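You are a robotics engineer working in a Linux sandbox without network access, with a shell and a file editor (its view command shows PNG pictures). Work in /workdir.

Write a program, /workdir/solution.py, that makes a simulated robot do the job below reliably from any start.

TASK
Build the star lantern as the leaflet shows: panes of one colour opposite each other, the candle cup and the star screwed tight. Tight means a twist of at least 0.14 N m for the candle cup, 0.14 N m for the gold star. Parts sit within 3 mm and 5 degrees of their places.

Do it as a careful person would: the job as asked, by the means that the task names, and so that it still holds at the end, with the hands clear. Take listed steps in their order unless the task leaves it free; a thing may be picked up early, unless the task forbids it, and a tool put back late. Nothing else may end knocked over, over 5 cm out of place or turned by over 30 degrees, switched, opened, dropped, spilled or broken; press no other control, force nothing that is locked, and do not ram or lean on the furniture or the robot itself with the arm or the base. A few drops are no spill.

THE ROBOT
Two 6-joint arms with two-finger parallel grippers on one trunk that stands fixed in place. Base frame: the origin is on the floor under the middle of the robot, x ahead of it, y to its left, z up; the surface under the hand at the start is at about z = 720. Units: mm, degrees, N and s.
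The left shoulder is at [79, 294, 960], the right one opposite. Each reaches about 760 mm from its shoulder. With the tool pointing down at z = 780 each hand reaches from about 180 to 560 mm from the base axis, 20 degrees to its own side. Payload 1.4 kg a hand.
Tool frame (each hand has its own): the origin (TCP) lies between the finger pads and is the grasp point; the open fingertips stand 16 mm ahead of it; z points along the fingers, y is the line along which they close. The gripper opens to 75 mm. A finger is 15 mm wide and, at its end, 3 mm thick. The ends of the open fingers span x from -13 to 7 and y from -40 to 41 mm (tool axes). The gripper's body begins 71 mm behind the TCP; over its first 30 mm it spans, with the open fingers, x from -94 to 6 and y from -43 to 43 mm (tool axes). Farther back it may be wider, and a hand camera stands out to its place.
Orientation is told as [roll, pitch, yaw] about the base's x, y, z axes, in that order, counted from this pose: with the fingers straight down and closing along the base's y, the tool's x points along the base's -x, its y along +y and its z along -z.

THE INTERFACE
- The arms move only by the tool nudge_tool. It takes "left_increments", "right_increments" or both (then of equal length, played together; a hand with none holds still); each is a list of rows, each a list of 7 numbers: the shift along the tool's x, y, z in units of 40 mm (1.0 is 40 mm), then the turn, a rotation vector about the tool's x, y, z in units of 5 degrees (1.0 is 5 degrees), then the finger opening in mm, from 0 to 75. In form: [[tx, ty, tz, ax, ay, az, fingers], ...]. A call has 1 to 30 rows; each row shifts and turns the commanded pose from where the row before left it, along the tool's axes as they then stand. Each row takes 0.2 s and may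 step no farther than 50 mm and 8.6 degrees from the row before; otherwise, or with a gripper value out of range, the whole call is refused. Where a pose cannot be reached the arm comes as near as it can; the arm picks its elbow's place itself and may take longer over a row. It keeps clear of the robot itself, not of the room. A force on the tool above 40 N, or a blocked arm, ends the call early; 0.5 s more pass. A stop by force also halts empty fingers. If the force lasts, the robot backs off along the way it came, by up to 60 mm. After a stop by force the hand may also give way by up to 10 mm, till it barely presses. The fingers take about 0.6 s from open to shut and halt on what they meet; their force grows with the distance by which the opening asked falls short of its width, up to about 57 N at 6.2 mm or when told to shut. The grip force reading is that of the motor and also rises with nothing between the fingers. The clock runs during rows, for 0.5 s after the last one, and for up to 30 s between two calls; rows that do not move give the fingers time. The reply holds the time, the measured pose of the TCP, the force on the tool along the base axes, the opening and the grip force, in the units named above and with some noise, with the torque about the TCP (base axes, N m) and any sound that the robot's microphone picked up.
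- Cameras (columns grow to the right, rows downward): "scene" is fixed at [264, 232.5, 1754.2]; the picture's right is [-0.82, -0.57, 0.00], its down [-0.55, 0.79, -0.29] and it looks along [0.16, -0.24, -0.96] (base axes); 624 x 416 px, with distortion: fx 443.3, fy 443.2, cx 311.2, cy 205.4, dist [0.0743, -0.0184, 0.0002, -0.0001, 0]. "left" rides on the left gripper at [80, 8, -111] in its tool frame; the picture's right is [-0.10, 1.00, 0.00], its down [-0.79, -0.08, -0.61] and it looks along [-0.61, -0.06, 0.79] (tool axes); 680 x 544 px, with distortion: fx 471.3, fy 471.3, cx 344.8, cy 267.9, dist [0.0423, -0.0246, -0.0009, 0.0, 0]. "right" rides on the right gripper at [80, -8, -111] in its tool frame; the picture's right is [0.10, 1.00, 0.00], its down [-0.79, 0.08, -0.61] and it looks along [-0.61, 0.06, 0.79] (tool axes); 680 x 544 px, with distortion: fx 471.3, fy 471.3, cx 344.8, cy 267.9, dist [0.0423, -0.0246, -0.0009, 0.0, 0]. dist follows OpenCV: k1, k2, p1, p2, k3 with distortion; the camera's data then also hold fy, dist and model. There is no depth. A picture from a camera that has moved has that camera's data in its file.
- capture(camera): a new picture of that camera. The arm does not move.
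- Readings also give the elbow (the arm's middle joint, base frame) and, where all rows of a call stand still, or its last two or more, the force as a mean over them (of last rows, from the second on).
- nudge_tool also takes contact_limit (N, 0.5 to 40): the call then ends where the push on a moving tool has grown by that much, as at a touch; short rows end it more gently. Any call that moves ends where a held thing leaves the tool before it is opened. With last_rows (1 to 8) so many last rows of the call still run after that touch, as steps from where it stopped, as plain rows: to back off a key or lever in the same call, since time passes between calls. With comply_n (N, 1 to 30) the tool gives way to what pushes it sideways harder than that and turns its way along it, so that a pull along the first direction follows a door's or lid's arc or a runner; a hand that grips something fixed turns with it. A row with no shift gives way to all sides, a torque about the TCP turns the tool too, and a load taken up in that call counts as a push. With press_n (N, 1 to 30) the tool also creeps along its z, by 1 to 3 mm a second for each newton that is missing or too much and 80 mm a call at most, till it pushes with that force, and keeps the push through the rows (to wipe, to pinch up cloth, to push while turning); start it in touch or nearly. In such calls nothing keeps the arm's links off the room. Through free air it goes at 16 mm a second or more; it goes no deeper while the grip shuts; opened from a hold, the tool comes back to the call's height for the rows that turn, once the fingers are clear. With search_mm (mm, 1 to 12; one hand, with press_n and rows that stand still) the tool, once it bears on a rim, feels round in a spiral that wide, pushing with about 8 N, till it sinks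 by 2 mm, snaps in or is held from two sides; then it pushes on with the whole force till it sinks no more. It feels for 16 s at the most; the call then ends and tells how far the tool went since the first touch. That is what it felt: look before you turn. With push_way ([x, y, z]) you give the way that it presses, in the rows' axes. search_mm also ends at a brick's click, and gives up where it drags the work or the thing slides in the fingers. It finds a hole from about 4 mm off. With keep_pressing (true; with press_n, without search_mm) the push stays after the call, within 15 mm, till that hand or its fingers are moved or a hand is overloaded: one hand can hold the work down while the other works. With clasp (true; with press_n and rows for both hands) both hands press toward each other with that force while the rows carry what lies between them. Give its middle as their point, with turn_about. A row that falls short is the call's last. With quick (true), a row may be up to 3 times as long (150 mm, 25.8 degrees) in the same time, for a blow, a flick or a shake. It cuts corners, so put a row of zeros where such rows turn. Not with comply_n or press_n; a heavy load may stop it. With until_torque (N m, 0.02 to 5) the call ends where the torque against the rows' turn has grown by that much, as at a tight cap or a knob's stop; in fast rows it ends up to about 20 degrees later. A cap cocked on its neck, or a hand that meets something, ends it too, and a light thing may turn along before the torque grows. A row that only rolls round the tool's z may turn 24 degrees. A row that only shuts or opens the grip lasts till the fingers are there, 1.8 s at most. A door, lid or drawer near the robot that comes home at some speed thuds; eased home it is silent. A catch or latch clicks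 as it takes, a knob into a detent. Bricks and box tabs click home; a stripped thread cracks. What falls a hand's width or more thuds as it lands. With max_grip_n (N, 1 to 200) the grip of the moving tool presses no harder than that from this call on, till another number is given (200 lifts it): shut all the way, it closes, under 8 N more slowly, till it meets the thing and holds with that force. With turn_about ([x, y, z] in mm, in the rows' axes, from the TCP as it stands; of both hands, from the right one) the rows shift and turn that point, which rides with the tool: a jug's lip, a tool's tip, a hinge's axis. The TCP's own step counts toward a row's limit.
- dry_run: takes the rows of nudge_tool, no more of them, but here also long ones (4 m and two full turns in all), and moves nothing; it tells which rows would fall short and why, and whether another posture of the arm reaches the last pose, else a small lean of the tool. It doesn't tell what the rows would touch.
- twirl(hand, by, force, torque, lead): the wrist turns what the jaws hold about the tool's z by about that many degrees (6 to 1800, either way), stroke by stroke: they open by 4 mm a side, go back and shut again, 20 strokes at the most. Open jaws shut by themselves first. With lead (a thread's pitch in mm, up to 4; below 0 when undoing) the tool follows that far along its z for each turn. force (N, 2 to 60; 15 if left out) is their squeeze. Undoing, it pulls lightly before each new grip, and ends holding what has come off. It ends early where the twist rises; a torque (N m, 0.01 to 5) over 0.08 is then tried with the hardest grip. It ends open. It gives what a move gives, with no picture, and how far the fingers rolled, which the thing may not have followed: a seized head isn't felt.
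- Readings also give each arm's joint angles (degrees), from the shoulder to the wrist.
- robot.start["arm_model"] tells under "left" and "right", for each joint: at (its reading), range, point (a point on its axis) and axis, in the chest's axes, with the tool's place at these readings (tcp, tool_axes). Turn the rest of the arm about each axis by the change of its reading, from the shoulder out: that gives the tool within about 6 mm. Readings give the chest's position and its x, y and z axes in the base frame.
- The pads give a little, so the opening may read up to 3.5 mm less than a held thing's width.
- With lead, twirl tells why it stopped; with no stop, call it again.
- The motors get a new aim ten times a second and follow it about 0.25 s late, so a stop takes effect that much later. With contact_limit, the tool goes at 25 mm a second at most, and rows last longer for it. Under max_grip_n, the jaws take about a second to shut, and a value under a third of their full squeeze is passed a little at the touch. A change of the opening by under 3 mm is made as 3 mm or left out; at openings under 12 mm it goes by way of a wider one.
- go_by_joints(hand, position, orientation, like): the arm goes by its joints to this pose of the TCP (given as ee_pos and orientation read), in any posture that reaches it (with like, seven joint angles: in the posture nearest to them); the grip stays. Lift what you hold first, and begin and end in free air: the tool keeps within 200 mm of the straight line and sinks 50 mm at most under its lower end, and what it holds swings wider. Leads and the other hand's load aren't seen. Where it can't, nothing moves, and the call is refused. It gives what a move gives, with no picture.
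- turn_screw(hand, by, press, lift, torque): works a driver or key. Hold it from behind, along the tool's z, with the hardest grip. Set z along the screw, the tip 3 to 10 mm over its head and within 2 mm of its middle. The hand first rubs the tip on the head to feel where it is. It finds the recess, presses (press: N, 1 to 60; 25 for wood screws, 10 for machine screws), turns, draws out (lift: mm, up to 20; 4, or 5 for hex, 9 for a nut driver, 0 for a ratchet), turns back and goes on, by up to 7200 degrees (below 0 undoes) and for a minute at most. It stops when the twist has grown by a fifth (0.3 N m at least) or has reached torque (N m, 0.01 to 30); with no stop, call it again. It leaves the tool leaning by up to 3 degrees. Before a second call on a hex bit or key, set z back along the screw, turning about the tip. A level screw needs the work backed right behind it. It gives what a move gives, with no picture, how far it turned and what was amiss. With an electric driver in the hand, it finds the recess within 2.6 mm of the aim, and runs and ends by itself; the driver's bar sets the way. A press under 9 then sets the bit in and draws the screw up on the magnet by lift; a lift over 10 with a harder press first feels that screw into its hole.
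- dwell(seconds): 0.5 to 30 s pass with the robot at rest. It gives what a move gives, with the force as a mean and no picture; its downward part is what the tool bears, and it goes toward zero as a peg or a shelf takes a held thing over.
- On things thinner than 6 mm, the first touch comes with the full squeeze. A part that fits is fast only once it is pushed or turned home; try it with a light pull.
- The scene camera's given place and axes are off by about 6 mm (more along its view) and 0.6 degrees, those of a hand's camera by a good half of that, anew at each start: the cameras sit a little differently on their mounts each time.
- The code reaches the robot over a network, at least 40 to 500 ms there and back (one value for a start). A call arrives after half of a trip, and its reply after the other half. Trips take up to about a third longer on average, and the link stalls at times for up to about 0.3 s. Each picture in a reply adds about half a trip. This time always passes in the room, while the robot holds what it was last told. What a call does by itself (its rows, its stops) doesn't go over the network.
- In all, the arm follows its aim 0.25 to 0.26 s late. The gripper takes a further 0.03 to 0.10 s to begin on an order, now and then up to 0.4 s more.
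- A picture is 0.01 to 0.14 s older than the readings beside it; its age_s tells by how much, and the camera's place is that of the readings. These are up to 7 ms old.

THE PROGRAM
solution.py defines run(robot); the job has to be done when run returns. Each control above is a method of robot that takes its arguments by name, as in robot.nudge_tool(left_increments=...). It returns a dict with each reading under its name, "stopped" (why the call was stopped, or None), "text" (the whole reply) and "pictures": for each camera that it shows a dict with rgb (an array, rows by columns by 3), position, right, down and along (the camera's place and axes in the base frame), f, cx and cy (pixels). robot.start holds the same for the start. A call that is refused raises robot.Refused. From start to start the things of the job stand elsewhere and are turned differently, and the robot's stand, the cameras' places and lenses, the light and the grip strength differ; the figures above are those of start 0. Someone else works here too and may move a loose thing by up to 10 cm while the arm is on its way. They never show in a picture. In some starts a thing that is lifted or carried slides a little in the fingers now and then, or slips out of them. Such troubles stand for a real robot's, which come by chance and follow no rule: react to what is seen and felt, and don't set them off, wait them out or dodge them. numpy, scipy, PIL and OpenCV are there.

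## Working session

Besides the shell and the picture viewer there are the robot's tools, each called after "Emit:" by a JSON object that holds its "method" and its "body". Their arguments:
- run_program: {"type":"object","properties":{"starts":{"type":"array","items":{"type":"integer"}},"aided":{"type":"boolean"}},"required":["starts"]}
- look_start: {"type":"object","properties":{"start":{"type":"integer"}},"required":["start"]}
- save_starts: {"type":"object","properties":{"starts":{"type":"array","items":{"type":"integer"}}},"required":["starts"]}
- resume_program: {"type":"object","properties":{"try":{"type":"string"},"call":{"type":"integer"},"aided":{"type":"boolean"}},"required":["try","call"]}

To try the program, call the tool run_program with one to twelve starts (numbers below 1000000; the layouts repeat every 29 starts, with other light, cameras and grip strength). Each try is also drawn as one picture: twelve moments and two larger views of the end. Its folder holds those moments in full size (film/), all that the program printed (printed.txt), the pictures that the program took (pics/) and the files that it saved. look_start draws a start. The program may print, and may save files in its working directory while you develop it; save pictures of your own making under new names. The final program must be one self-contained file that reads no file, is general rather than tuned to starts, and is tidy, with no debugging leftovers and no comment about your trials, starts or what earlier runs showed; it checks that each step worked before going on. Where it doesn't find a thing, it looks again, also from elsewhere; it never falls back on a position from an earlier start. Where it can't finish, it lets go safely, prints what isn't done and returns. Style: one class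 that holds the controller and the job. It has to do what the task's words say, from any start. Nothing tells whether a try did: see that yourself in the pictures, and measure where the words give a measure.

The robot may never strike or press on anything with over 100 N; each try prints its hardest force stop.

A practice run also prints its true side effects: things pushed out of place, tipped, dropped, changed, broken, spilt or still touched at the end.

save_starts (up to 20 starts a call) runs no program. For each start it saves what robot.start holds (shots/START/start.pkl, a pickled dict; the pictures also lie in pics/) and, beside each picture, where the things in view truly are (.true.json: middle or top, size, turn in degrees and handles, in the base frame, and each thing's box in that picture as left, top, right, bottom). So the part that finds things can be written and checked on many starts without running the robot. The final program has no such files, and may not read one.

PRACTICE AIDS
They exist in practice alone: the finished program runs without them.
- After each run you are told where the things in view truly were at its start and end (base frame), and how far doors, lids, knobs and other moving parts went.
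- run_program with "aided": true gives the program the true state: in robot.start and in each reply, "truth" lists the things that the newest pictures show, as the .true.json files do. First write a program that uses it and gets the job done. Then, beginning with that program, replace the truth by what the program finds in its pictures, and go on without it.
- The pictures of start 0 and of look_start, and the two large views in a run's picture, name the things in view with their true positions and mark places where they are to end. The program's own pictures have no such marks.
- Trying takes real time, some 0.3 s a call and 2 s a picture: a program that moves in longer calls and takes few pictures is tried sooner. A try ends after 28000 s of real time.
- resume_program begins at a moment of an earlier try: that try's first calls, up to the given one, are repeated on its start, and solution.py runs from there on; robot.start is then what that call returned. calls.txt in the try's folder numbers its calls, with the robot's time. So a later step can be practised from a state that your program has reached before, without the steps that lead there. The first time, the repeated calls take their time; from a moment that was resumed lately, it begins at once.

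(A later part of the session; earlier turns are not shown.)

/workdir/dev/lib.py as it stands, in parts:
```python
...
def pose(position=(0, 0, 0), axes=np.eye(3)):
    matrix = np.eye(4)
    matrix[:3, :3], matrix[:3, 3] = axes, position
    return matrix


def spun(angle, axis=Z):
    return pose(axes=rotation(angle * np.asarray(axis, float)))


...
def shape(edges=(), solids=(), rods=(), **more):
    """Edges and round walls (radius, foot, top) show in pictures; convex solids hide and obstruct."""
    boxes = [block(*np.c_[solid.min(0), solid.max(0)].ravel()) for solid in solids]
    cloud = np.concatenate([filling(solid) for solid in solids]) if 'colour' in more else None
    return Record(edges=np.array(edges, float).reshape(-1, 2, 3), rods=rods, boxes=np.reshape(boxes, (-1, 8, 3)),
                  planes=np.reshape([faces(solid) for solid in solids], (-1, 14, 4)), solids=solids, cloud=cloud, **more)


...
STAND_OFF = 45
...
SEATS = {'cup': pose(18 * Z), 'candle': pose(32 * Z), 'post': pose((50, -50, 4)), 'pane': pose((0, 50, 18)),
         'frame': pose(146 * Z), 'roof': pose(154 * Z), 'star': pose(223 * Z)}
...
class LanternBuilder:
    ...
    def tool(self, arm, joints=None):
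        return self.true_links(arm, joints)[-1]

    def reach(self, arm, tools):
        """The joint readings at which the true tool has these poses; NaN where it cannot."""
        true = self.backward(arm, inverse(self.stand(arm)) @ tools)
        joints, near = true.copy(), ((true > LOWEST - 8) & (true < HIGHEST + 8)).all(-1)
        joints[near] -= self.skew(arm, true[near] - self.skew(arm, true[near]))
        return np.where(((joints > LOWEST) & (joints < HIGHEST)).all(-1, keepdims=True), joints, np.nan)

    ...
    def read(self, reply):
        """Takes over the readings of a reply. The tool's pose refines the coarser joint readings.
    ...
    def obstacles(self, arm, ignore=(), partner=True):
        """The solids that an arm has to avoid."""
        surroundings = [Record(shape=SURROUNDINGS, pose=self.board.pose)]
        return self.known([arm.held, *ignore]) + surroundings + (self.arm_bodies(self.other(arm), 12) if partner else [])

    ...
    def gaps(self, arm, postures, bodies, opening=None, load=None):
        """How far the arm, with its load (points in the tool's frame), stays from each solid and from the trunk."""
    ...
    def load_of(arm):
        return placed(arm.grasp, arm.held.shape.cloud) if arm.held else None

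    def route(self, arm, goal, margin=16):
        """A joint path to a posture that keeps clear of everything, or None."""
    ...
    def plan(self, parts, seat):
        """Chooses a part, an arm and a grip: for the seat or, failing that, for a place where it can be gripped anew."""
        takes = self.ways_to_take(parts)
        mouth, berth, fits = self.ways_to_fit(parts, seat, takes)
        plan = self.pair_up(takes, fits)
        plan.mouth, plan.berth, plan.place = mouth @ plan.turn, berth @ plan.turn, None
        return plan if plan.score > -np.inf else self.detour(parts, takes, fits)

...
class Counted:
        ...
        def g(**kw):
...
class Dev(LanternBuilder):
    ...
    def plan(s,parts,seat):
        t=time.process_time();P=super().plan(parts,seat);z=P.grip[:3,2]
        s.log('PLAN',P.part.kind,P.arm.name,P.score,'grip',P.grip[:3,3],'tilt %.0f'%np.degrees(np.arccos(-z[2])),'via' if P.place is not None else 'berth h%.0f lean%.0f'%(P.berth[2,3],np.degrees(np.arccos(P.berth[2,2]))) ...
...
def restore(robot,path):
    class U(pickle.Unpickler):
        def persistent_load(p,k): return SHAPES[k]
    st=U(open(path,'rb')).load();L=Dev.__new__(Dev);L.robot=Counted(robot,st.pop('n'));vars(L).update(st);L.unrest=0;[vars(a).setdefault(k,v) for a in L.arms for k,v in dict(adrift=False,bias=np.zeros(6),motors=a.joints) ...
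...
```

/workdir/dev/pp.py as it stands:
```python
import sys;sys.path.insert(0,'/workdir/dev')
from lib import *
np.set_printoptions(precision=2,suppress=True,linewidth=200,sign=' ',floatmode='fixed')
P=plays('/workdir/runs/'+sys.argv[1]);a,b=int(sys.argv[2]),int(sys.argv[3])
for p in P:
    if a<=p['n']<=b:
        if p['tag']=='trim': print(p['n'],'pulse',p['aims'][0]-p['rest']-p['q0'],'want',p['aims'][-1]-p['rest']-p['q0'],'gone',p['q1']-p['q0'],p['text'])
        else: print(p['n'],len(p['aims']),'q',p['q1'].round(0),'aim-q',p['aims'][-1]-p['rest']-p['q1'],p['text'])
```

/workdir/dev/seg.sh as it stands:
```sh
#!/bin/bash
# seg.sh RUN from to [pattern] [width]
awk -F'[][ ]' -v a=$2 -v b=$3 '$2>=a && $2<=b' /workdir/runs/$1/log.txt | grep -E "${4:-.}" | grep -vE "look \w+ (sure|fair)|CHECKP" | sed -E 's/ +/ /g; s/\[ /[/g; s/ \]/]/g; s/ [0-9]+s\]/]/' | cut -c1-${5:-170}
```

```bash
cd /workdir; dev/seg.sh 032_start39 560 732 "STEP|PLAN|REPORT|SEAT|TOOK|find|SHORT|STOP|LETGO" 150;dev/seg.sh 032_start54 608 724 "STEP|PLAN|REPORT|SEAT|TOOK|find|SHORT|STOP|LETGO|SWUNG|grasp" 170; dev/seg.sh 032_start54 640 695 "measure|obs" 170
```

```text
[567] off LETGO [-2.17 -0.05 -17.55 -0.04 0.33 0.05] F [-2.7 -1.7 6.7] aim-q [-0.04 3.97 2.27 5.16 1.04 -0.12] w 19.2
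[574] SEAT post 0.8 [-0.77 1.05 -1.06 0.14 0.12 0.82]
[580] STEP 6 the near right post cpu 103 MB 166
[580] PLAN post right 2.56 grip [-0. -8. 128.] tilt 90 berth h0 lean0 cpu 0
[591] TOOK post 19.2 50.8
[626] off LETGO [-1.93 0.33 -15.82 -0.2 0.39 0.28] F [1.3 -0.6 6.8] aim-q [0.02 3.2 2. 5.61 0.1 -0.13] w 19.2
[636] SEAT post 0.74 [-0.07 0.92 0.67 0.33 0.2 0.54]
[642] STEP 7 the near left post cpu 115 MB 166
[642] PLAN post left 2.83 grip [0. 0. 112.] tilt 30 via cpu 2
[655] TOOK post 19.5 51.0
[675] off LETGO [-0.33 0.75 -14.16 -0.07 -0.11 0.] F [0.7 -1.3 0.9] aim-q [-0.08 0.51 -0.24 -0.08 0.07 0.08] w 19.5
[680] PLAN post left 3.79 grip [0. 0. 112.] tilt 60 berth h0 lean0 cpu 0
[693] TOOK post 19.2 51.0
[720] off LETGO [-0.26 1.47 -15.35 0.2 0.29 -0.09] F [2.3 -2.1 8.8] aim-q [0. 3.56 2.02 4.33 -1.87 0.13] w 19.2
[727] SEAT post 0.88 [0.38 0.77 0.19 0.16 0.16 0.17]
[732] STEP 8 the far red pane cpu 132 MB 188
[732] PLAN pane right 3.65 grip [0. 0. 112.] tilt 60 berth h128 lean32 cpu 0
[610] SEAT post 0.75 [-0.16 0.2 0.06 -0.02 -0.29 1.19]
[615] STEP 7 the near left post cpu 108 MB 185
[615] PLAN post left 2.84 grip [0. 0. 95.] tilt 30 via cpu 3
[624] grasp 0.68 249 chg [1.04 1.79 -2.51 -0.77 0. 0.62] w 19.5
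[624] TOOK post 19.5 50.7
[645] off SWUNG2 True [-0.73 -0.28 -9.59 -0.27 -0.03 0.94] F [-3.3 -0.4 1.2] aim-q [0. 1.61 0.04 0.6 -0. -0.03] w 19.5
[646] off LETGO [0. 0.33 -13.9 -0.12 -0.14 0.09] F [2.7 -1.2 1.8] aim-q [-0.11 0.38 0.04 -0.29 0.13 0.02] w 19.5
[652] PLAN post left 4.55 grip [0. 0. 112.] tilt 40 berth h0 lean0 cpu 0
[666] grasp 0.57 131 chg [4.91 -0.21 -4.81 0.42 2.13 0.17] w 19.2
[666] TOOK post 19.2 50.9
[688] off SWUNG3 False [1.59 0.27 -0.62 -0.19 -0.81 0.63] F [-8.1 4.6 4.3] aim-q [0.02 2.92 0.5 0.04 -0.37 0.] w 19.2
[693] REPORT Setback: no free way for the right arm
[693] PLAN post left 4.14 grip [0. 0. 112.] tilt 40 berth h0 lean0 cpu 0
[694] REPORT Setback: no free way for the right arm
[694] PLAN post left 4.02 grip [0. 0. 112.] tilt 40 berth h0 lean0 cpu 0
[695] REPORT Setback: no free way for the right arm
[695] PLAN post left 4.0 grip [0. 0. 112.] tilt 40 berth h0 lean0 cpu 0
[696] REPORT Setback: no free way for the right arm
[696] PLAN post left 4.29 grip [0. 0. 112.] tilt 40 berth h0 lean0 cpu 0
[697] REPORT Setback: no free way for the right arm
[697] PLAN post left 4.64 grip [0. 0. 112.] tilt 40 berth h0 lean0 cpu 0
[698] REPORT Setback: no free way for the right arm
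[698] PLAN post left 5.11 grip [0. 0. 112.] tilt 40 berth h0 lean0 cpu 0
[717] off SWUNG3 False [6.95 -2.38 -1.03 -0.47 -2.11 -0.04] F [-4.4 1.9 4.2] aim-q [0. 2.81 0.39 1.26 -0.08 0.01] w 19.2
[722] REPORT Setback: no free way for the right arm
[722] PLAN post left 4.98 grip [0. 0. 112.] tilt 40 berth h0 lean0 cpu 0
[723] REPORT Setback: no free way for the right arm
[643] measure post 0.78 383 chg [0.04 0.29 -0.5 -0.21 -0. -0.19] vague 0.41 true [-0.8 -0.2 -0.4] t2 y93.0
[643] obs [2.45 -0.01 5.38 -0.16 -1.22 0.92] base [0.75 0.04 -0.19]
[652] measure post 0.77 312 chg [-0.01 -0. 0.42 0.23 0.2 0.48] vague 0.63 true [-0.3 0.3 -0.4] t0 y92.0
[656] measure post 0.83 176 chg [0.06 -0.11 0.24 -0.14 0.05 -0.94] vague 0.73 true [-0.4 0.3 -0.7] t0 y92.0
[670] measure post 0.71 131 chg [3.09 -0.15 0.01 -0.07 -0.89 0.89] vague 2.95 true [1. 0.2 0.2] t3 y91.0
[672] measure post 0.68 132 chg [-1.48 0.36 0.1 0.17 0.06 -0.94] vague 2.92 true [4.1 0.2 -0.] t3 y91.0
[683] measure post 0.67 132 chg [-0.41 0.02 -0.02 0.08 -0.44 -0.19] vague 3.13 true [4.7 -0.7 -0.5] t3 y92.0
[683] obs [0.55 -0.92 3.54 -0.56 -0.76 0.53] base [0.46 -0.37 -0.26]
[685] measure post 0.67 132 chg [0.04 -0.01 0.31 0.01 -0.12 -0.08] vague 2.96 true [4.9 -0.7 0.2] t3 y92.0
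[685] obs [0.6 -0.82 3.84 -0.54 -0.88 0.44] base [0.44 -0.44 -0.25]
[690] measure post 0.69 131 chg [-0.05 -0.94 0.73 0.07 -0.27 -0.16] vague 2.31 true [5.2 -0.2 -0.1] t3 y92.0
[690] obs [1.56 -0.62 0.14 -0.11 -1.09 0.48] base [0.38 -0.43 -0.27]
```

```bash
cd /workdir; cat > dev/st.py <<'E'
import sys,glob,re;sys.path.insert(0,'/workdir/dev')
from lib import *
np.set_printoptions(precision=1,suppress=True,linewidth=200,floatmode='fixed')
def state(run,n):
    run=glob.glob(f'/workdir/runs/{run}*')[0];f=max(x for x in glob.glob(run+'/ck/[0-9]*.pkl') if int(x[-8:-4])<=n) if isinstance(n,int) else f'{run}/ck/{n}.pkl'
    L=restore(Record(start=None,Refused=KeyError),f);L.offline=1;L.log=lambda *a:print(*a);return L
def near(L,arm,q=None,opening=None):
    bodies=L.obstacles(arm);g=L.gaps(arm,np.array([arm.joints if q is None else q]),bodies,opening,L.load_of(arm))[0]
    names=[getattr(b,'kind','arm/env') for b in bodies for _ in b.shape.solids]+['trunk']
    return [(names[i],round(g[i],1)) for i in np.argsort(g)[:4]]
E
cat > tmp/a.py <<'E'
exec(open('/workdir/dev/st.py').read())
L=state('032_start54',692)
for a in L.arms: print(a.name,a.joints,a.held and a.held.kind,L.tool(a)[:3,3],near(L,a),a.opening)
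E
python tmp/a.py; python dev/pp.py 032_start54 664 694; awk -F'[][ ]' '($2>=666 && $2<=692)' runs/032_start54/log.txt | grep look| sed -E 's/ +/ /g' | cut -c1-100;  python dev/pp.py 032_start29 520 530; tail -n +520 runs/032_start29/calls.txt | head -12 | cut -c1-100
```

```text
left [-27.7  56.3 -34.4 -60.0  20.5  21.7] post [627.4  55.2 859.1] [('base', np.float64(0.1)), ('arm/env', np.float64(4.5)), ('arm/env', np.float64(11.8)), ('board', np.float64(14.7))] 0
right [ 61.0  58.6 -20.9 -94.1 -10.9  -7.6] None [411.0 248.9 817.4] [('arm/env', np.float64(-5.1)), ('arm/env', np.float64(28.7)), ('board', np.float64(30.0)), ('board', np.float64(30.0))] 75
664 8 q [ 12.00  26.00  13.00 -77.00  -7.00 -11.00] aim-q [-0.00 -0.20  0.29  0.01 -0.00  0.00] 
667 33 q [-28.00  54.00 -36.00 -57.00  20.00  20.00] aim-q [ 0.04  0.37 -0.34  0.35  0.21 -0.15] 
673 6 q [-28.00  56.00 -34.00 -60.00  20.00  21.00] aim-q [-0.08 -0.21 -0.11  0.07 -0.12 -0.01] 
674 pulse [ 0.00  0.00  0.00  0.00  0.00  1.78] want [ 0.00 -0.00 -0.00 -0.00 -0.00  0.60] gone [ 0.00  0.00  0.00 -0.00  0.00  0.72] 
675 pulse [ 0.00  0.00  0.00  0.00  0.00 -0.97] want [ 0.00  0.00  0.00  0.00  0.00 -0.05] gone [ 0.03  0.00  0.01  0.00  0.00 -0.04] 
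676 pulse [ 0.00  0.00  0.00  0.00  0.00  1.15] want [ 0.00 -0.00 -0.00 -0.00 -0.00  0.12] gone [ 0.00 -0.01  0.06 -0.01  0.00  0.29] 
677 pulse [ 0.00 -2.57  0.00  0.00  0.00  0.00] want [ 0.00 -0.25 -0.00 -0.00 -0.00  0.00] gone [ 0.00 -0.76  0.06 -0.07  0.00  0.00] 
678 pulse [ 0.00  2.89  0.00  0.00  0.00 -1.13] want [ 0.00  0.41  0.00  0.00  0.00 -0.13] gone [ 0.00  0.89 -0.08  0.04  0.00 -0.05] 
679 pulse [ 0.00 -2.43  0.00  0.00  0.00  0.00] want [ 0.00 -0.35 -0.00 -0.00 -0.00  0.00] gone [ 0.00 -0.09  0.15 -0.05  0.00  0.00] 
680 pulse [ 0.00 -2.56  0.00  0.00  0.00  0.00] want [ 0.00 -0.35 -0.00 -0.00 -0.00  0.00] gone [ 0.00 -0.23 -0.04  0.00  0.01 -0.00] 
685 5 q [-28.00  56.00 -34.00 -60.00  20.00  22.00] aim-q [ 0.03  2.54 -0.01  0.03 -0.08  0.00] 
686 25 q [-28.00  56.00 -34.00 -60.00  20.00  22.00] aim-q [ 0.02  2.83  0.02  0.12 -0.08  0.00] 
687 25 q [-28.00  56.00 -34.00 -60.00  20.00  22.00] aim-q [ 0.02  2.92  0.50  0.04 -0.37  0.00] 
690 2 q [-28.00  56.00 -34.00 -60.00  20.00  22.00] aim-q [ 0.00  0.04  0.11 -0.01  0.00  0.00] 
691 6 q [-28.00  56.00 -38.00 -56.00  20.00  22.00] aim-q [ 0.01 -0.46  0.26  0.03 -0.04  0.03] 
[670 1316s] look left sure 0.8 715 chg [ 0.28 0.27 -0.78 0.08 -0.18 0.25] cpu 0.4
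[671 1316s] look right sure 0.83 223 chg [-0.33 0.02 -0.01 -0.02 0.04 0.12] cpu 0.3
[672 1316s] look left sure 0.82 715 chg [-0.09 -0.03 -0.1 -0.04 -0.13 -0.07] cpu 0.4
[682 1336s] look right sure 0.84 223 chg [-0.34 0.07 -0.03 0.03 0.02 0.07] cpu 0.2
[683 1336s] look left sure 0.81 742 chg [-0.84 -0.2 0.04 0.04 -0.03 -0.2 ] cpu 0.4
[684 1336s] look right sure 0.84 223 chg [-0.23 0.03 0.02 0.03 0.01 0.05] cpu 0.3
[685 1336s] look left sure 0.79 778 chg [-0.48 -0.25 0.24 -0.03 -0.1 -0.05] cpu 0.5
[689 1358s] look right sure 0.84 222 chg [-0.22 -0.01 -0.02 0.01 0.02 0.05] cpu 0.2
[690 1358s] look left sure 0.82 747 chg [-0.91 -0.98 0.54 -0.03 -0.17 -0.14] cpu 0.4
522 30 q [ 38.00 -12.00  14.00 -28.00  -0.00  -0.00] aim-q [-0.16 -0.08  0.12 -0.27  0.28  0.22] 
523 1 q [-38.00 -12.00  14.00 -28.00  -0.00   0.00] aim-q [-0.12  0.23 -0.33  0.31  0.22 -0.10] 
525 4 q [ 38.00 -12.00  14.00 -28.00  -0.00   0.00] aim-q [-0.06 -0.14  0.10 -0.06  0.02 -0.20] 
527 1 q [-38.00 -12.00  14.00 -28.00  -0.00   0.00] aim-q [-0.02  0.00  0.03 -0.03 -0.00  0.00] 
529 65 q [  22.00    5.00   75.00 -152.00  -21.00  -11.00] aim-q [ 0.15 -0.43 -0.12 -0.42 -0.18  0.06] 
520 1038.8 s nudge_tool
521 1042.9 s nudge_tool
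522 1043.7 s go_by_joints
523 1050.3 s nudge_tool
524 1055.0 s nudge_tool
525 1055.8 s go_by_joints
526 1057.1 s nudge_tool
527 1057.9 s go_by_joints
528 1061.0 s nudge_tool
529 1061.7 s go_by_joints
530 1067.4 s nudge_tool
531 1072.4 s nudge_tool
```

```bash
cd /workdir; cat > tmp/a.py <<'E'
exec(open('/workdir/dev/st.py').read())
for run in ('032_start32','032_start31'):
  L=state(run,'step8');L.unrest=0
  parts=[p for p in L.panes if p.colour=='red']
  for u in (0,0.15,0.3):
    L.unrest=u
    P=L.plan(parts,L.base.pose@spun(-90)@SEATS['pane']);arm=P.arm;tool=P.part.pose@P.taken@P.grip
    goal=L.reach(arm,tool@pose(-STAND_OFF*Z))
    print(goal,near(L,arm,goal,75),near(L,arm,goal,19),arm.opening,arm.width)
    for w in (19,):
        arm.width=w;t=time.process_time();print([L.route(arm,goal,m) is not None for m in (16,7,7,7)],time.process_time()-t)
E
python tmp/a.py; python dev/pp.py 032_start32 511 533
```

```text
PLAN pane right 3.561288693083304 grip [  0.0   0.0 112.0] tilt 75 berth h128 lean8 cpu 0
[  37.9   15.2   75.9 -167.3  -37.3  -12.6] [('pane', np.float64(6.4)), ('trunk', np.float64(12.9)), ('board', np.float64(30.0)), ('board', np.float64(30.0))] [('pane', np.float64(8.0)), ('trunk', np.float64(12.9)), ('board', np.float64(30.0)), ('board', np.float64(30.0))] 75 75.0
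[False, True, True, False] 3.106640296
PLAN pane right 3.584320487378201 grip [  0.0   0.0 112.0] tilt 75 berth h128 lean8 cpu 0
[  37.9   15.2   75.9 -167.3  -37.3  -12.6] [('pane', np.float64(6.4)), ('trunk', np.float64(12.9)), ('board', np.float64(30.0)), ('board', np.float64(30.0))] [('pane', np.float64(8.0)), ('trunk', np.float64(12.9)), ('board', np.float64(30.0)), ('board', np.float64(30.0))] 75 19
[False, True, True, False] 2.1567475099999998
PLAN pane right 3.2911891775160136 grip [  0.0   0.0 119.0] tilt 75 berth h128 lean8 cpu 0
[  37.9   12.1   75.9 -164.0  -37.2  -12.6] [('pane', np.float64(6.4)), ('trunk', np.float64(12.2)), ('board', np.float64(30.0)), ('board', np.float64(30.0))] [('pane', np.float64(8.0)), ('trunk', np.float64(12.2)), ('board', np.float64(30.0)), ('board', np.float64(30.0))] 75 19
[False, True, True, True] 1.293655273999999
PLAN pane right 2.8505712283068516 grip [ 15.0   0.0 119.0] tilt 70 berth h128 lean8 cpu 0
[  20.1    4.7   75.9 -154.2  -16.5  -11.3] [('trunk', np.float64(3.5)), ('pane', np.float64(5.0)), ('board', np.float64(30.0)), ('board', np.float64(30.0))] [('trunk', np.float64(3.5)), ('pane', np.float64(8.0)), ('pane', np.float64(28.8)), ('board', np.float64(30.0))] 75 75.0
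[False, False, True, True] 3.022706360000001
PLAN pane right 2.639403779116559 grip [ 15.0   0.0 119.0] tilt 70 berth h128 lean8 cpu 0
[  20.1    4.7   75.9 -154.2  -16.5  -11.3] [('trunk', np.float64(3.5)), ('pane', np.float64(5.0)), ('board', np.float64(30.0)), ('board', np.float64(30.0))] [('trunk', np.float64(3.5)), ('pane', np.float64(8.0)), ('pane', np.float64(28.8)), ('board', np.float64(30.0))] 75 19
[False, True, False, False] 4.540293643
PLAN pane right 2.3144375641601056 grip [ 15.0   0.0 119.0] tilt 70 berth h128 lean8 cpu 0
[  20.1    4.7   75.9 -154.2  -16.5  -11.3] [('trunk', np.float64(3.5)), ('pane', np.float64(5.0)), ('board', np.float64(30.0)), ('board', np.float64(30.0))] [('trunk', np.float64(3.5)), ('pane', np.float64(8.0)), ('pane', np.float64(28.8)), ('board', np.float64(30.0))] 75 19
[False, False, True, False] 4.543254897000001
511 27 q [ 38.00 -12.00  14.00 -28.00  -0.00   0.00] aim-q [ 0.05  0.16 -0.14  0.03  0.18 -0.03] 
512 1 q [-38.00 -12.00  14.00 -28.00  -0.00   0.00] aim-q [-0.14  0.20 -0.22  0.23  0.01 -0.07] 
514 4 q [ 38.00 -12.00  14.00 -28.00  -0.00   0.00] aim-q [ 0.14  0.06 -0.13  0.06  0.11 -0.03] 
516 1 q [-38.00 -12.00  14.00 -28.00  -0.00   0.00] aim-q [-0.00 -0.00  0.02 -0.02 -0.00  0.00] 
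518 4 q [ 38.00 -12.00  14.00 -28.00  -0.00   0.00] aim-q [ 0.14  0.05 -0.10  0.05  0.11 -0.02] 
520 1 q [-38.00 -12.00  14.00 -28.00  -0.00   0.00] aim-q [-0.01  0.00  0.01  0.00 -0.00  0.00] 
522 4 q [ 38.00 -12.00  14.00 -28.00  -0.00   0.00] aim-q [ 0.12  0.02 -0.02  0.02  0.10 -0.04] 
524 1 q [-38.00 -12.00  14.00 -28.00  -0.00   0.00] aim-q [ 0.00  0.00  0.01  0.00  0.00  0.00] 
526 4 q [ 38.00 -12.00  14.00 -28.00  -0.00   0.00] aim-q [ 0.11  0.02  0.00  0.02  0.10 -0.03] 
528 1 q [-38.00 -12.00  14.00 -28.00   0.00   0.00] aim-q [ 0.00  0.00  0.00  0.01 -0.01 -0.02] 
530 4 q [ 38.00 -12.00  14.00 -28.00  -0.00   0.00] aim-q [ 0.11  0.02  0.06  0.02  0.10 -0.03] 
532 45 q [  38.00   15.00   76.00 -167.00  -38.00  -13.00] aim-q [ 0.04 -0.04  0.10  0.18  0.23 -0.13] 
```

```bash
cd /workdir; ls; wc -l src/*; cat src/a_head.py src/a_const.py src/a_parts.py src/b0_init.py
```

```text
__pycache__
dev
pics
runs
shots
solution.py
src
start0
t
tmp
    62 src/a_const.py
   139 src/a_head.py
   128 src/a_parts.py
    32 src/b0_init.py
   184 src/b_arm.py
    45 src/b_kin.py
   148 src/b_plan.py
   265 src/c_look.py
   219 src/c_vision.py
    78 src/d_survey.py
   163 src/e_choose.py
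   143 src/e_grip.py
   208 src/f_fit.py
    80 src/f_screw.py
   109 src/f_steps.py
     4 src/z_run.py
  2007 total
"""Builds the star lantern with two soft arms, guided by edge models fitted to camera pictures.

Units are mm, degrees, N and s. Poses are 4x4 matrices. Every part has its origin at the middle of its foot.
"""
import itertools
from functools import partial
from types import SimpleNamespace as Record

import cv2
import numpy as np
from numpy.lib.stride_tricks import sliding_window_view
from scipy.sparse.csgraph import dijkstra
from scipy.spatial import ConvexHull
from scipy.spatial.transform import Rotation

cv2.setNumThreads(1)

X, Y, Z = np.eye(3)
DOWN = np.diag([-1.0, 1.0, -1.0])
SQUARE = np.array([(1, 1), (-1, 1), (-1, -1), (1, -1)], float)


def unit(vectors):
    return vectors / np.maximum(np.linalg.norm(vectors, axis=-1, keepdims=True), 1e-9)


def rotation(vector):
    return cv2.Rodrigues(np.radians(np.asarray(vector, float)))[0]


def pose(position=(0, 0, 0), axes=np.eye(3)):
    matrix = np.eye(4)
    matrix[:3, :3], matrix[:3, 3] = axes, position
    return matrix


def spun(angle, axis=Z):
    return pose(axes=rotation(angle * np.asarray(axis, float)))


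def inverse(matrix):
    return np.linalg.inv(matrix)


def placed(matrix, points):
    return np.asarray(points, float) @ matrix[:3, :3].T + matrix[:3, 3]


def difference(new, old):
    """The shift and the turn, in base axes, that take one pose to another."""
    relative = new[:3, :3] @ old[:3, :3].T
    return np.r_[new[:3, 3] - old[:3, 3], np.degrees(cv2.Rodrigues(relative)[0].ravel())]


def moved(matrix, change):
    change = np.r_[change, np.zeros(6 - len(change))]
    return pose(matrix[:3, 3] + change[:3], rotation(change[3:]) @ matrix[:3, :3])


def lifted(matrix, height):
    return pose(height * Z) @ matrix


def held_at(position, yaw, tilt, side=0):
    """A tool pose: fingers down, tipped forward by tilt and then swung round by yaw."""
    return pose(position, rotation(yaw * Z) @ rotation(-tilt * Y) @ rotation(side * X) @ DOWN)


def ramp(values, low, high):
    return np.clip((values - low) / (high - low), 0, 1)


def spread(shift, turn):
    return np.diag(np.r_[np.ones(3) * shift, np.ones(3) * turn] ** 2)


def rectangle(x0, x1, y0, y1, z):
    return np.array([(x1, y1, z), (x0, y1, z), (x0, y0, z), (x1, y0, z)], float)


def square(half, z, x=0, y=0):
    return rectangle(x - half, x + half, y - half, y + half, z)


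def circle(radius, z, count=20):
    angles = np.arange(count) * 2 * np.pi / count
    return np.c_[radius * np.cos(angles), radius * np.sin(angles), np.full(count, z)]


def loop(corners):
    return list(zip(corners, np.roll(corners, -1, axis=0)))


def cage(bottom, top):
    return loop(bottom) + loop(top) + list(zip(bottom, top))


def block(x0, x1, y0, y1, z0, z1):
    return np.r_[rectangle(x0, x1, y0, y1, z0), rectangle(x0, x1, y0, y1, z1)]


def pillar(half, z0, z1, x=0, y=0):
    return np.r_[square(half, z0, x, y), square(half, z1, x, y)]


def drum(radius, z0, z1):
    return np.r_[circle(radius, z0, 10), circle(radius, z1, 10)]


def faces(corners):
    """Fourteen planes (normal, distance), some perhaps repeated, that bound the convex hull of some corners."""
    planes = ConvexHull(corners).equations * [1, 1, 1, -1]
    return np.resize(planes[np.unique(planes.round(2) + 0.0, axis=0, return_index=True)[1]], (14, 4))


def filling(corners):
    """The corners of a convex solid and a coarse grid of points in it."""
    ticks = [np.linspace(low, high, int((high - low) / 15) + 2) for low, high in zip(corners.min(0), corners.max(0))]
    grid, planes = np.stack(np.meshgrid(*ticks), -1).reshape(-1, 3), faces(corners)
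    return np.r_[corners, grid[(grid @ planes[:, :3].T - planes[:, 3]).max(1) < 0.5]]


def shape(edges=(), solids=(), rods=(), **more):
    """Edges and round walls (radius, foot, top) show in pictures; convex solids hide and obstruct."""
    boxes = [block(*np.c_[solid.min(0), solid.max(0)].ravel()) for solid in solids]
    cloud = np.concatenate([filling(solid) for solid in solids]) if 'colour' in more else None
    return Record(edges=np.array(edges, float).reshape(-1, 2, 3), rods=rods, boxes=np.reshape(boxes, (-1, 8, 3)),
                  planes=np.reshape([faces(solid) for solid in solids], (-1, 14, 4)), solids=solids, cloud=cloud, **more)


def solids_of(bodies):
    """The planes and bounding corners of some bodies' solids in the base frame, widened by each body's blur."""
    planes, boxes = [], []
    for body in bodies:
        normals = body.shape.planes[..., :3] @ body.pose[:3, :3].T
        distances = body.shape.planes[..., 3] + normals @ body.pose[:3, 3] + getattr(body, 'blur', 0)
        planes.append(np.dstack([normals, distances]))
        boxes.append(placed(body.pose, body.shape.boxes))
    return np.concatenate(planes), np.concatenate(boxes)


# The arm: each joint's plane of turning and its offset from the joint before, and the tool on the last one.
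HINGES = [(0, 1), (2, 0), (2, 0), (2, 0), (1, 2), (0, 1)]
LINKS = np.array([(0, 0, 0), (20, 0, 0), (0, 0, 264), (245, 0, 60), (0, 0, -74), (0, 0, 0)], float)
FLANGE = pose((-44, 0, -166.35), DOWN)
LOWEST, HIGHEST = np.array([-140, -80, -58, -175, -86, -115]), np.array([140, 112, 82, -5, 86, 115])
FRICTION, LOAD_FRICTION = np.array([0.52, 0.05, 0.5, 0.62, 0.72, 0.8]), np.array([0, 1.5, 0.55, 0.5, 0.6, 0])
BACKLASH, THROW = np.array([0.065, 0.02, 0.02, 0.02, 0.03, 0.03]), np.array([0.25, 360, 360, 360, 360, 360])
SAG = np.array([0, 0.2, 0.15, 0.07, 0.35, 0])
STIFFNESS = np.radians([80e3, 80e3, 80e3, 12e3, 12e3, 12e3])

# How far the true arm may be from its readings: stand, joint offsets, sag under load, play under load, free play.
ARM_DOUBT = np.array([11, 8, 3, 0.2, 0.2, 0.4, 0.8, 0.8, 1.0, 2.2, 2.2, 2.2, 0, 0.5, 0.5, 0.6, 0.5, 0.2,
                      0, 0, 0, 0.3, 0.4, 0.3, 0.15, 0.1, 0.1, 0.2, 0.3, 0.35])

# A finger's outline as its own camera sees it, with y counted from the finger's inner face.
FINGER_OUTLINE = np.array([(9.3, 24.1, -56.5), (8.6, 15.8, -34.5), (8.1, 7.6, -13.7), (8, 5.1, 0.7), (7.8, 3, 13.5),
                           (7.8, 0.2, 12.5), (-2.6, 0.2, 12.7), (-13.9, 0.3, 1.1), (-24.5, 0.8, -11.4),
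                           (-41.9, 2.1, -30.7)])
# Its cross sections: z, far edge x, thickness.
FINGER_SECTIONS = np.array([(14, -3, 3), (-14, -27, 8), (-35, -48, 16), (-60, -88, 26), (-70, -88, 27)], float)


def finger_shape(sign):
    cuts = [rectangle(far, 8.5, 0, sign * thickness, z) for z, far, thickness in FINGER_SECTIONS]
    return shape(solids=[np.r_[a, b] for a, b in zip(cuts, cuts[1:])])


def finger_balls():
    """Balls (x, y, z, radius) that fill a finger."""
    balls = []
    for z in (12.5, 7, 1, -6, -14, -23, -33, -45, -58):
        far, thickness = (np.interp(-z, -FINGER_SECTIONS[:, 0], FINGER_SECTIONS[:, n]) for n in (1, 2))
        radius = thickness / 2
        count = int((8.5 - far) / (thickness + 4)) + 2
        balls += [(x, radius, z, radius) for x in np.linspace(8.5 - radius, far + radius, count)]
    return np.array(balls)


FINGERS = {sign: finger_shape(sign) for sign in (-1, 1)}
FINGER_BALLS = finger_balls()
PALM = shape(solids=[block(-94, 10, -66, 66, -101, -62)])

# Solids and balls of the links, by the frame that they ride on: shoulder, elbow, wrist pitch, tool.
LINK_SHAPES = {
    0: shape(solids=[block(-45, 45, -42, 42, -40, 310)]),
    1: shape(solids=[block(-20, 275, -32, 32, 25, 95)]),
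    2: shape(solids=[block(-32, 70, -34, 34, -40, 32), block(30, 102, -30, 30, -104, -40)]),
    4: shape(solids=[block(-94, 10, -45, 45, -101, -61), drum(30, -196, -101) + (-44, 0, 0),
                     block(-20, 100, -10, 10, -132, -118), block(72, 106, -24, 24, -140, -104)]),
}
LINK_BALLS = {
    1: np.array([(x, 0, 60, 46) for x in range(0, 241, 40)], float),
    2: np.array([(0, 0, 0, 48), (40, 0, -20, 42), (55, 0, -74, 39), (80, 0, -74, 39)], float),
    4: np.array([(x, y, -83, 20) for x in (-76, -53, -31, -9) for y in (-27, 0, 27)]
                + [(-44, 0, z, 32) for z in (-115, -140, -166)] + [(x, 0, -125, 10) for x in (0, 20, 40, 60)]
                + [(88, y, -121, 22) for y in (-6, 6)], float),
}

STAND_OFF = 45
SPARE = 16


def board_shape():
    """The board with its racks, holders and corner brackets. Its origin lies under the middle of the base."""
    racks = [block(-148, -112, 176, 404, 0, 13.7), block(-175, -65, -400.3, -209.3, 0, 19.9)]
    edges = loop(rectangle(-214.8, 124.8, -419.8, 419.8, 0))
    edges += [edge for rack in racks for edge in cage(rack[:4], rack[4:])]
    edges += [edge for radius in (12.5, 18.1) for edge in loop(circle(radius, 7) + (-159.8, -139.8, 0))]
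    solids = racks + [drum(18, 0, 7) + (-160, -140, 0), pillar(2.5, 0, 6, -80, -140), block(-215, 125, -420, 420, -9, 0)]
    for signs in SQUARE:
        corners = np.array([(66, 36), (75.7, 36), (75.7, 75.7), (36, 75.7), (36, 66)]) * signs
        top = np.c_[corners, np.full(5, 7.7)]
        edges += loop(top)[:4] + loop(top * (1, 1, 0))[:4]
        solids += [block(top[2, 0], end[0], top[2, 1], end[1], 0, 8) for end in top[::4]]
    return shape(edges, solids)


def plate_edges(hole):
    holes = [edge for corner in 50 * SQUARE for z in (0.3, 17.7) for edge in loop(square(hole, z, *corner))]
    return cage(square(64.9, 0.3), square(64.9, 17.7)) + holes


def post_shape():
    """A post with tenons at both ends and grooves in its -x and +y faces."""
    edges = cage(square(9.9, 14), square(9.9, 142)) + cage(square(5, 1), square(5, 155))
    for side in (-2.05, 2.05):
        edges += [((-9.9, side, 14), (-9.9, side, 142)), ((side, 9.9, 14), (side, 9.9, 142))]
    return shape(edges, [pillar(9.9, 14, 142), pillar(5, 0.5, 155.5)], colour='post', middle=78)


def star_shape():
    angles, radii = np.arange(10) * np.pi / 5, np.tile([22, 9.5], 5)
    rim, hubs = np.c_[radii * np.sin(angles), 0 * angles, 33 + radii * np.cos(angles)], [(0, 5, 33), (0, -5, 33)]
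    edges = loop(rim) + loop(circle(12.9, 1.2)) + loop(circle(12.9, 14.8))
    edges += [(corner, hub) for corner in rim[::2] for hub in hubs]
    points = [np.r_[rim[[n - 1, n, n + 1]], hubs] for n in range(0, 10, 2)]
    return shape(edges, [drum(13, 0.5, 15.5)] + points, [(12.9, 1.2, 14.8)], colour='brass', middle=22)


def pane_shape(seated=False):
    """A pane. Once it is seated, only its top shows well."""
    corners = block(-44, 44, -1.45, 1.45, 0, 127)
    return shape(loop(corners[4:]) if seated else cage(corners[:4], corners[4:]), [corners], colour='glass', middle=63.5)


SHAPES = {
    'board': board_shape(),
    'base': shape(plate_edges(5.5) + loop(circle(3, 27, 8)), [pillar(64.9, 0, 17.7), drum(3, 17, 27)], [(3, 18, 27)],
                  colour='wood', middle=9),
    'cup': shape(loop(circle(16, 0.2)) + loop(circle(16, 29.8)) + loop(circle(13, 29.8)), [drum(16, 0, 29.8)],
                 [(16, 0, 30)], colour='brass', middle=15),
    'candle': shape(loop(circle(11, 0)) + loop(circle(11, 68.5)), [drum(11, 0, 68.5), drum(7, 68, 72), drum(1, 72, 80)],
                    [(11, 0, 68.5)], colour='wax', middle=36),
    'post': post_shape(),
    'pane': pane_shape(),
    'seated pane': pane_shape(True),
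    'frame': shape(plate_edges(5.8) + cage(square(35.2, 0.3), square(35.2, 17.7)),
                   [placed(spun(90 * n), block(35.2, 64.9, -64.9, 64.9, 0.3, 17.7)) for n in range(4)],
                   colour='wood', middle=9),
    'roof': shape(cage(square(72.4, 12), square(14.9, 47)) + cage(square(14.9, 47), square(14.9, 69))[4:]
                  + loop(circle(3, 77.5, 8)),
                  [np.r_[square(72.4, 10), square(72.4, 12), square(14.9, 47)], pillar(14.9, 47, 69),
                   pillar(34, 0, 10), drum(3, 69, 77.5)], [(3, 69, 77.5)], colour='tin', middle=30),
    'star': star_shape(),
}

# Room to keep out of, in the board's frame: the table, the leaflet behind the board and what lies beside it.
SURROUNDINGS = shape(solids=[block(-900, 600, -1200, 1200, -200, -9), block(-20, 500, -800, -445, -9, 135),
                             np.r_[rectangle(138, 600, -330, 330, -9), rectangle(215, 600, -330, 330, 300)]])

POST_RACK = [pose((-130, 200 + 60 * n, 0)) for n in range(4)]
PANE_RACK = [pose((-120, -225 - 52 * n, 0)) @ spun(1.9, X) for n in range(4)]


def handling(kind, width, spots, yaws, tilts, turns, best_tilt, backs=(0,), lift=30, gap=5, hover=22, falls=(), **more):
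    """The grips on a part (tool poses in its frame), how handy each is, and the turns that leave the part alike."""
    planes = solids_of([Record(shape=PALM, pose=np.eye(4), blur=3)] + [
        Record(shape=form, pose=pose(sign * (width / 2 + 1.5) * Y)) for sign, form in FINGERS.items()])[0]
    grips, merits = [], []
    for spot, yaw, tilt, back in itertools.product(spots, yaws, tilts, backs):
        grip = held_at(spot, yaw, tilt) @ pose(-back * Z)
        points = placed(inverse(grip), SHAPES[kind].cloud)
        if (planes[..., :3] @ points.T - planes[..., 3:]).max(1).min() > 0:
            grips.append(grip)
            merits.append(-abs(tilt - best_tilt) / 150 - 0.05 * spots.index(spot) - 0.03 * back)
    return Record(width=width, grips=np.array(grips), merits=np.array(merits), turns=np.array(turns), lift=lift, gap=gap,
                  hover=hover, falls=list(falls), **more)


def all_round(count):
    return [spun(360 * n / count) for n in range(count)]


def heights(*values):
    return [(0, 0, value) for value in values]


# The lift clears a part's rack, the entry is how far above its seat a part first meets the lantern, and the
# slack (shifts and turns in its own axes) is how far it may be off there. The part is brought to the hover and
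# lined up at the gap, both counted from there. The stances are the ways in which it comes to rest: its tip,
# its roll and the height of its middle. The falls are further stances, after a drop or on the board's edge.
HANDLING = {
    'cup': handling('cup', 32, heights(21, 25), [0], range(-40, 131, 5), all_round(24), 35, weight=0.4, entry=9,
                    slack=(0.5, 0.5, 2.5, 1.2, 1.2, 30), stances=[(0, 0, 15)], falls=[(90, 0, 16)]),
    'candle': handling('candle', 22, heights(52, 58), [0], range(-40, 91, 10), all_round(24), 35, (0, 6), weight=0.25,
                       entry=16, slack=(0.8, 0.8, 2.5, 2, 2, 30), stances=[(0, 0, 36)], falls=[(90, 0, 11)]),
    'post': handling('post', 20, heights(112, 128, 95), range(0, 360, 90), range(-90, 91, 10),
                     [np.eye(4), pose(156 * Z) @ spun(180, unit(Y - X))], 35, (0, 8), weight=0.3, lift=34, entry=14,
                     slack=(0.65, 0.65, 2.5, 1.2, 1.2, 1.5), stances=[(90, 0, 10), (90, 180, 10)]),
    'pane': handling('pane', 3, [(x, 0, z) for z in (112, 119) for x in (0, 15, -15)], [0], range(-90, 96, 5), all_round(2),
                     60, weight=0.4, lift=40, entry=128, gap=19, hover=28, slack=(0.8, 0.45, 2.5, 1.2, 0.8, 0.4), stances=[]),
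    'frame': handling('frame', 30, [(x, y, z) for z in (17, 20) for x in (0, 10, -10) for y in (50, -50)], [0],
                      range(-40, 61, 10), all_round(4), 30, weight=1.0, entry=14, gap=6,
                      slack=(0.65, 0.65, 2.5, 0.8, 0.8, 0.5), stances=[(0, 0, 9)]),
    'roof': handling('roof', 30, heights(62, 66), [0], range(-50, 101, 5), all_round(4), 35, weight=1.5, entry=10, gap=6,
                     slack=(0.6, 0.6, 2.5, 1, 1, 0.8), stances=[(0, 0, 30)]),
    'star': handling('star', 26, heights(12, 17, 6), (0, 60, 75, 90, 105, 120), range(-140, 151, 10), all_round(2), 80, (0, 5, 9),
                     weight=0.3, entry=9, slack=(0.5, 0.5, 2.5, 1.2, 1.2, 30), stances=[(0, 0, 22), (105, 11, 9.8)],
                     falls=[(105, -11, 9.8), (90, 10, 8), (90, -10, 8), (110, 25, 12), (110, -25, 12)]),
}

# Where each part belongs in the base's frame. Posts and panes are given by the turn about the base's middle.
SEATS = {'cup': pose(18 * Z), 'candle': pose(32 * Z), 'post': pose((50, -50, 4)), 'pane': pose((0, 50, 18)),
         'frame': pose(146 * Z), 'roof': pose(154 * Z), 'star': pose(223 * Z)}

# The parts that are screwed on: the heights and tilts of the grips that may turn them, and the push that steadies them.
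TURNING_SQUEEZE, TIGHT = 28, 0.22
THREADED = {'cup': Record(grips=[(23, 35), (23, 45), (24, 53), (23, 20)], push=2), 'star': Record(grips=[(12.5, 80), (13, 88)], push=4)}


class Setback(Exception):
    """A step has gone wrong and has to be begun again."""


class LanternBuilder:
    """Drives the robot through the steps of the leaflet."""

    def __init__(self, robot):
        self.robot = robot
        self.random = np.random.default_rng(0)
        self.arms = [self.arm_of('left', 1), self.arm_of('right', -1)]
        self.things, self.greys, self.unrest = [], {}, 0
        self.board = self.base = self.scene_pose = None
        self.read(robot.start)
        for arm in self.arms:
            self.find_mount(arm, self.view_of(robot.start['pictures'][arm.name], arm.name))

    def arm_of(self, name, side):
        points = np.array(self.robot.start['arm_model'][name]['point']) + self.robot.start['chest position']
        return Record(name=name, side=side, foot=np.r_[points[0, :2], points[1, 2]], joints=np.zeros(6), motors=np.zeros(6),
                      home=np.array([38.0 * side, -12, 14, -28, 0, 0]), opening=75, squeeze=15, held=None, grasp=None,
                      grasp_doubt=None, aimed=None, soon=[], stop=None, adrift=False,
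                      errors=np.zeros(30), doubt=np.diag(ARM_DOUBT ** 2), mount=None, mount_score=-1, lens=None,
                      wear=np.ones(6), bias=np.zeros(6), kick=np.tile([1.4, 1.15, 1.15, 1.1, 1.2, 1.15], (2, 1)))

    def add(self, kind, where=None):
        part = Record(kind=kind, shape=SHAPES[kind], colour=getattr(SHAPES[kind], 'colour', None), pose=where, guess=where,
                      spread=spread(1, 1), firm=where is not None, origin=where, seat=None, riders=[], carrier=None)
        self.things.append(part)
        return part
```

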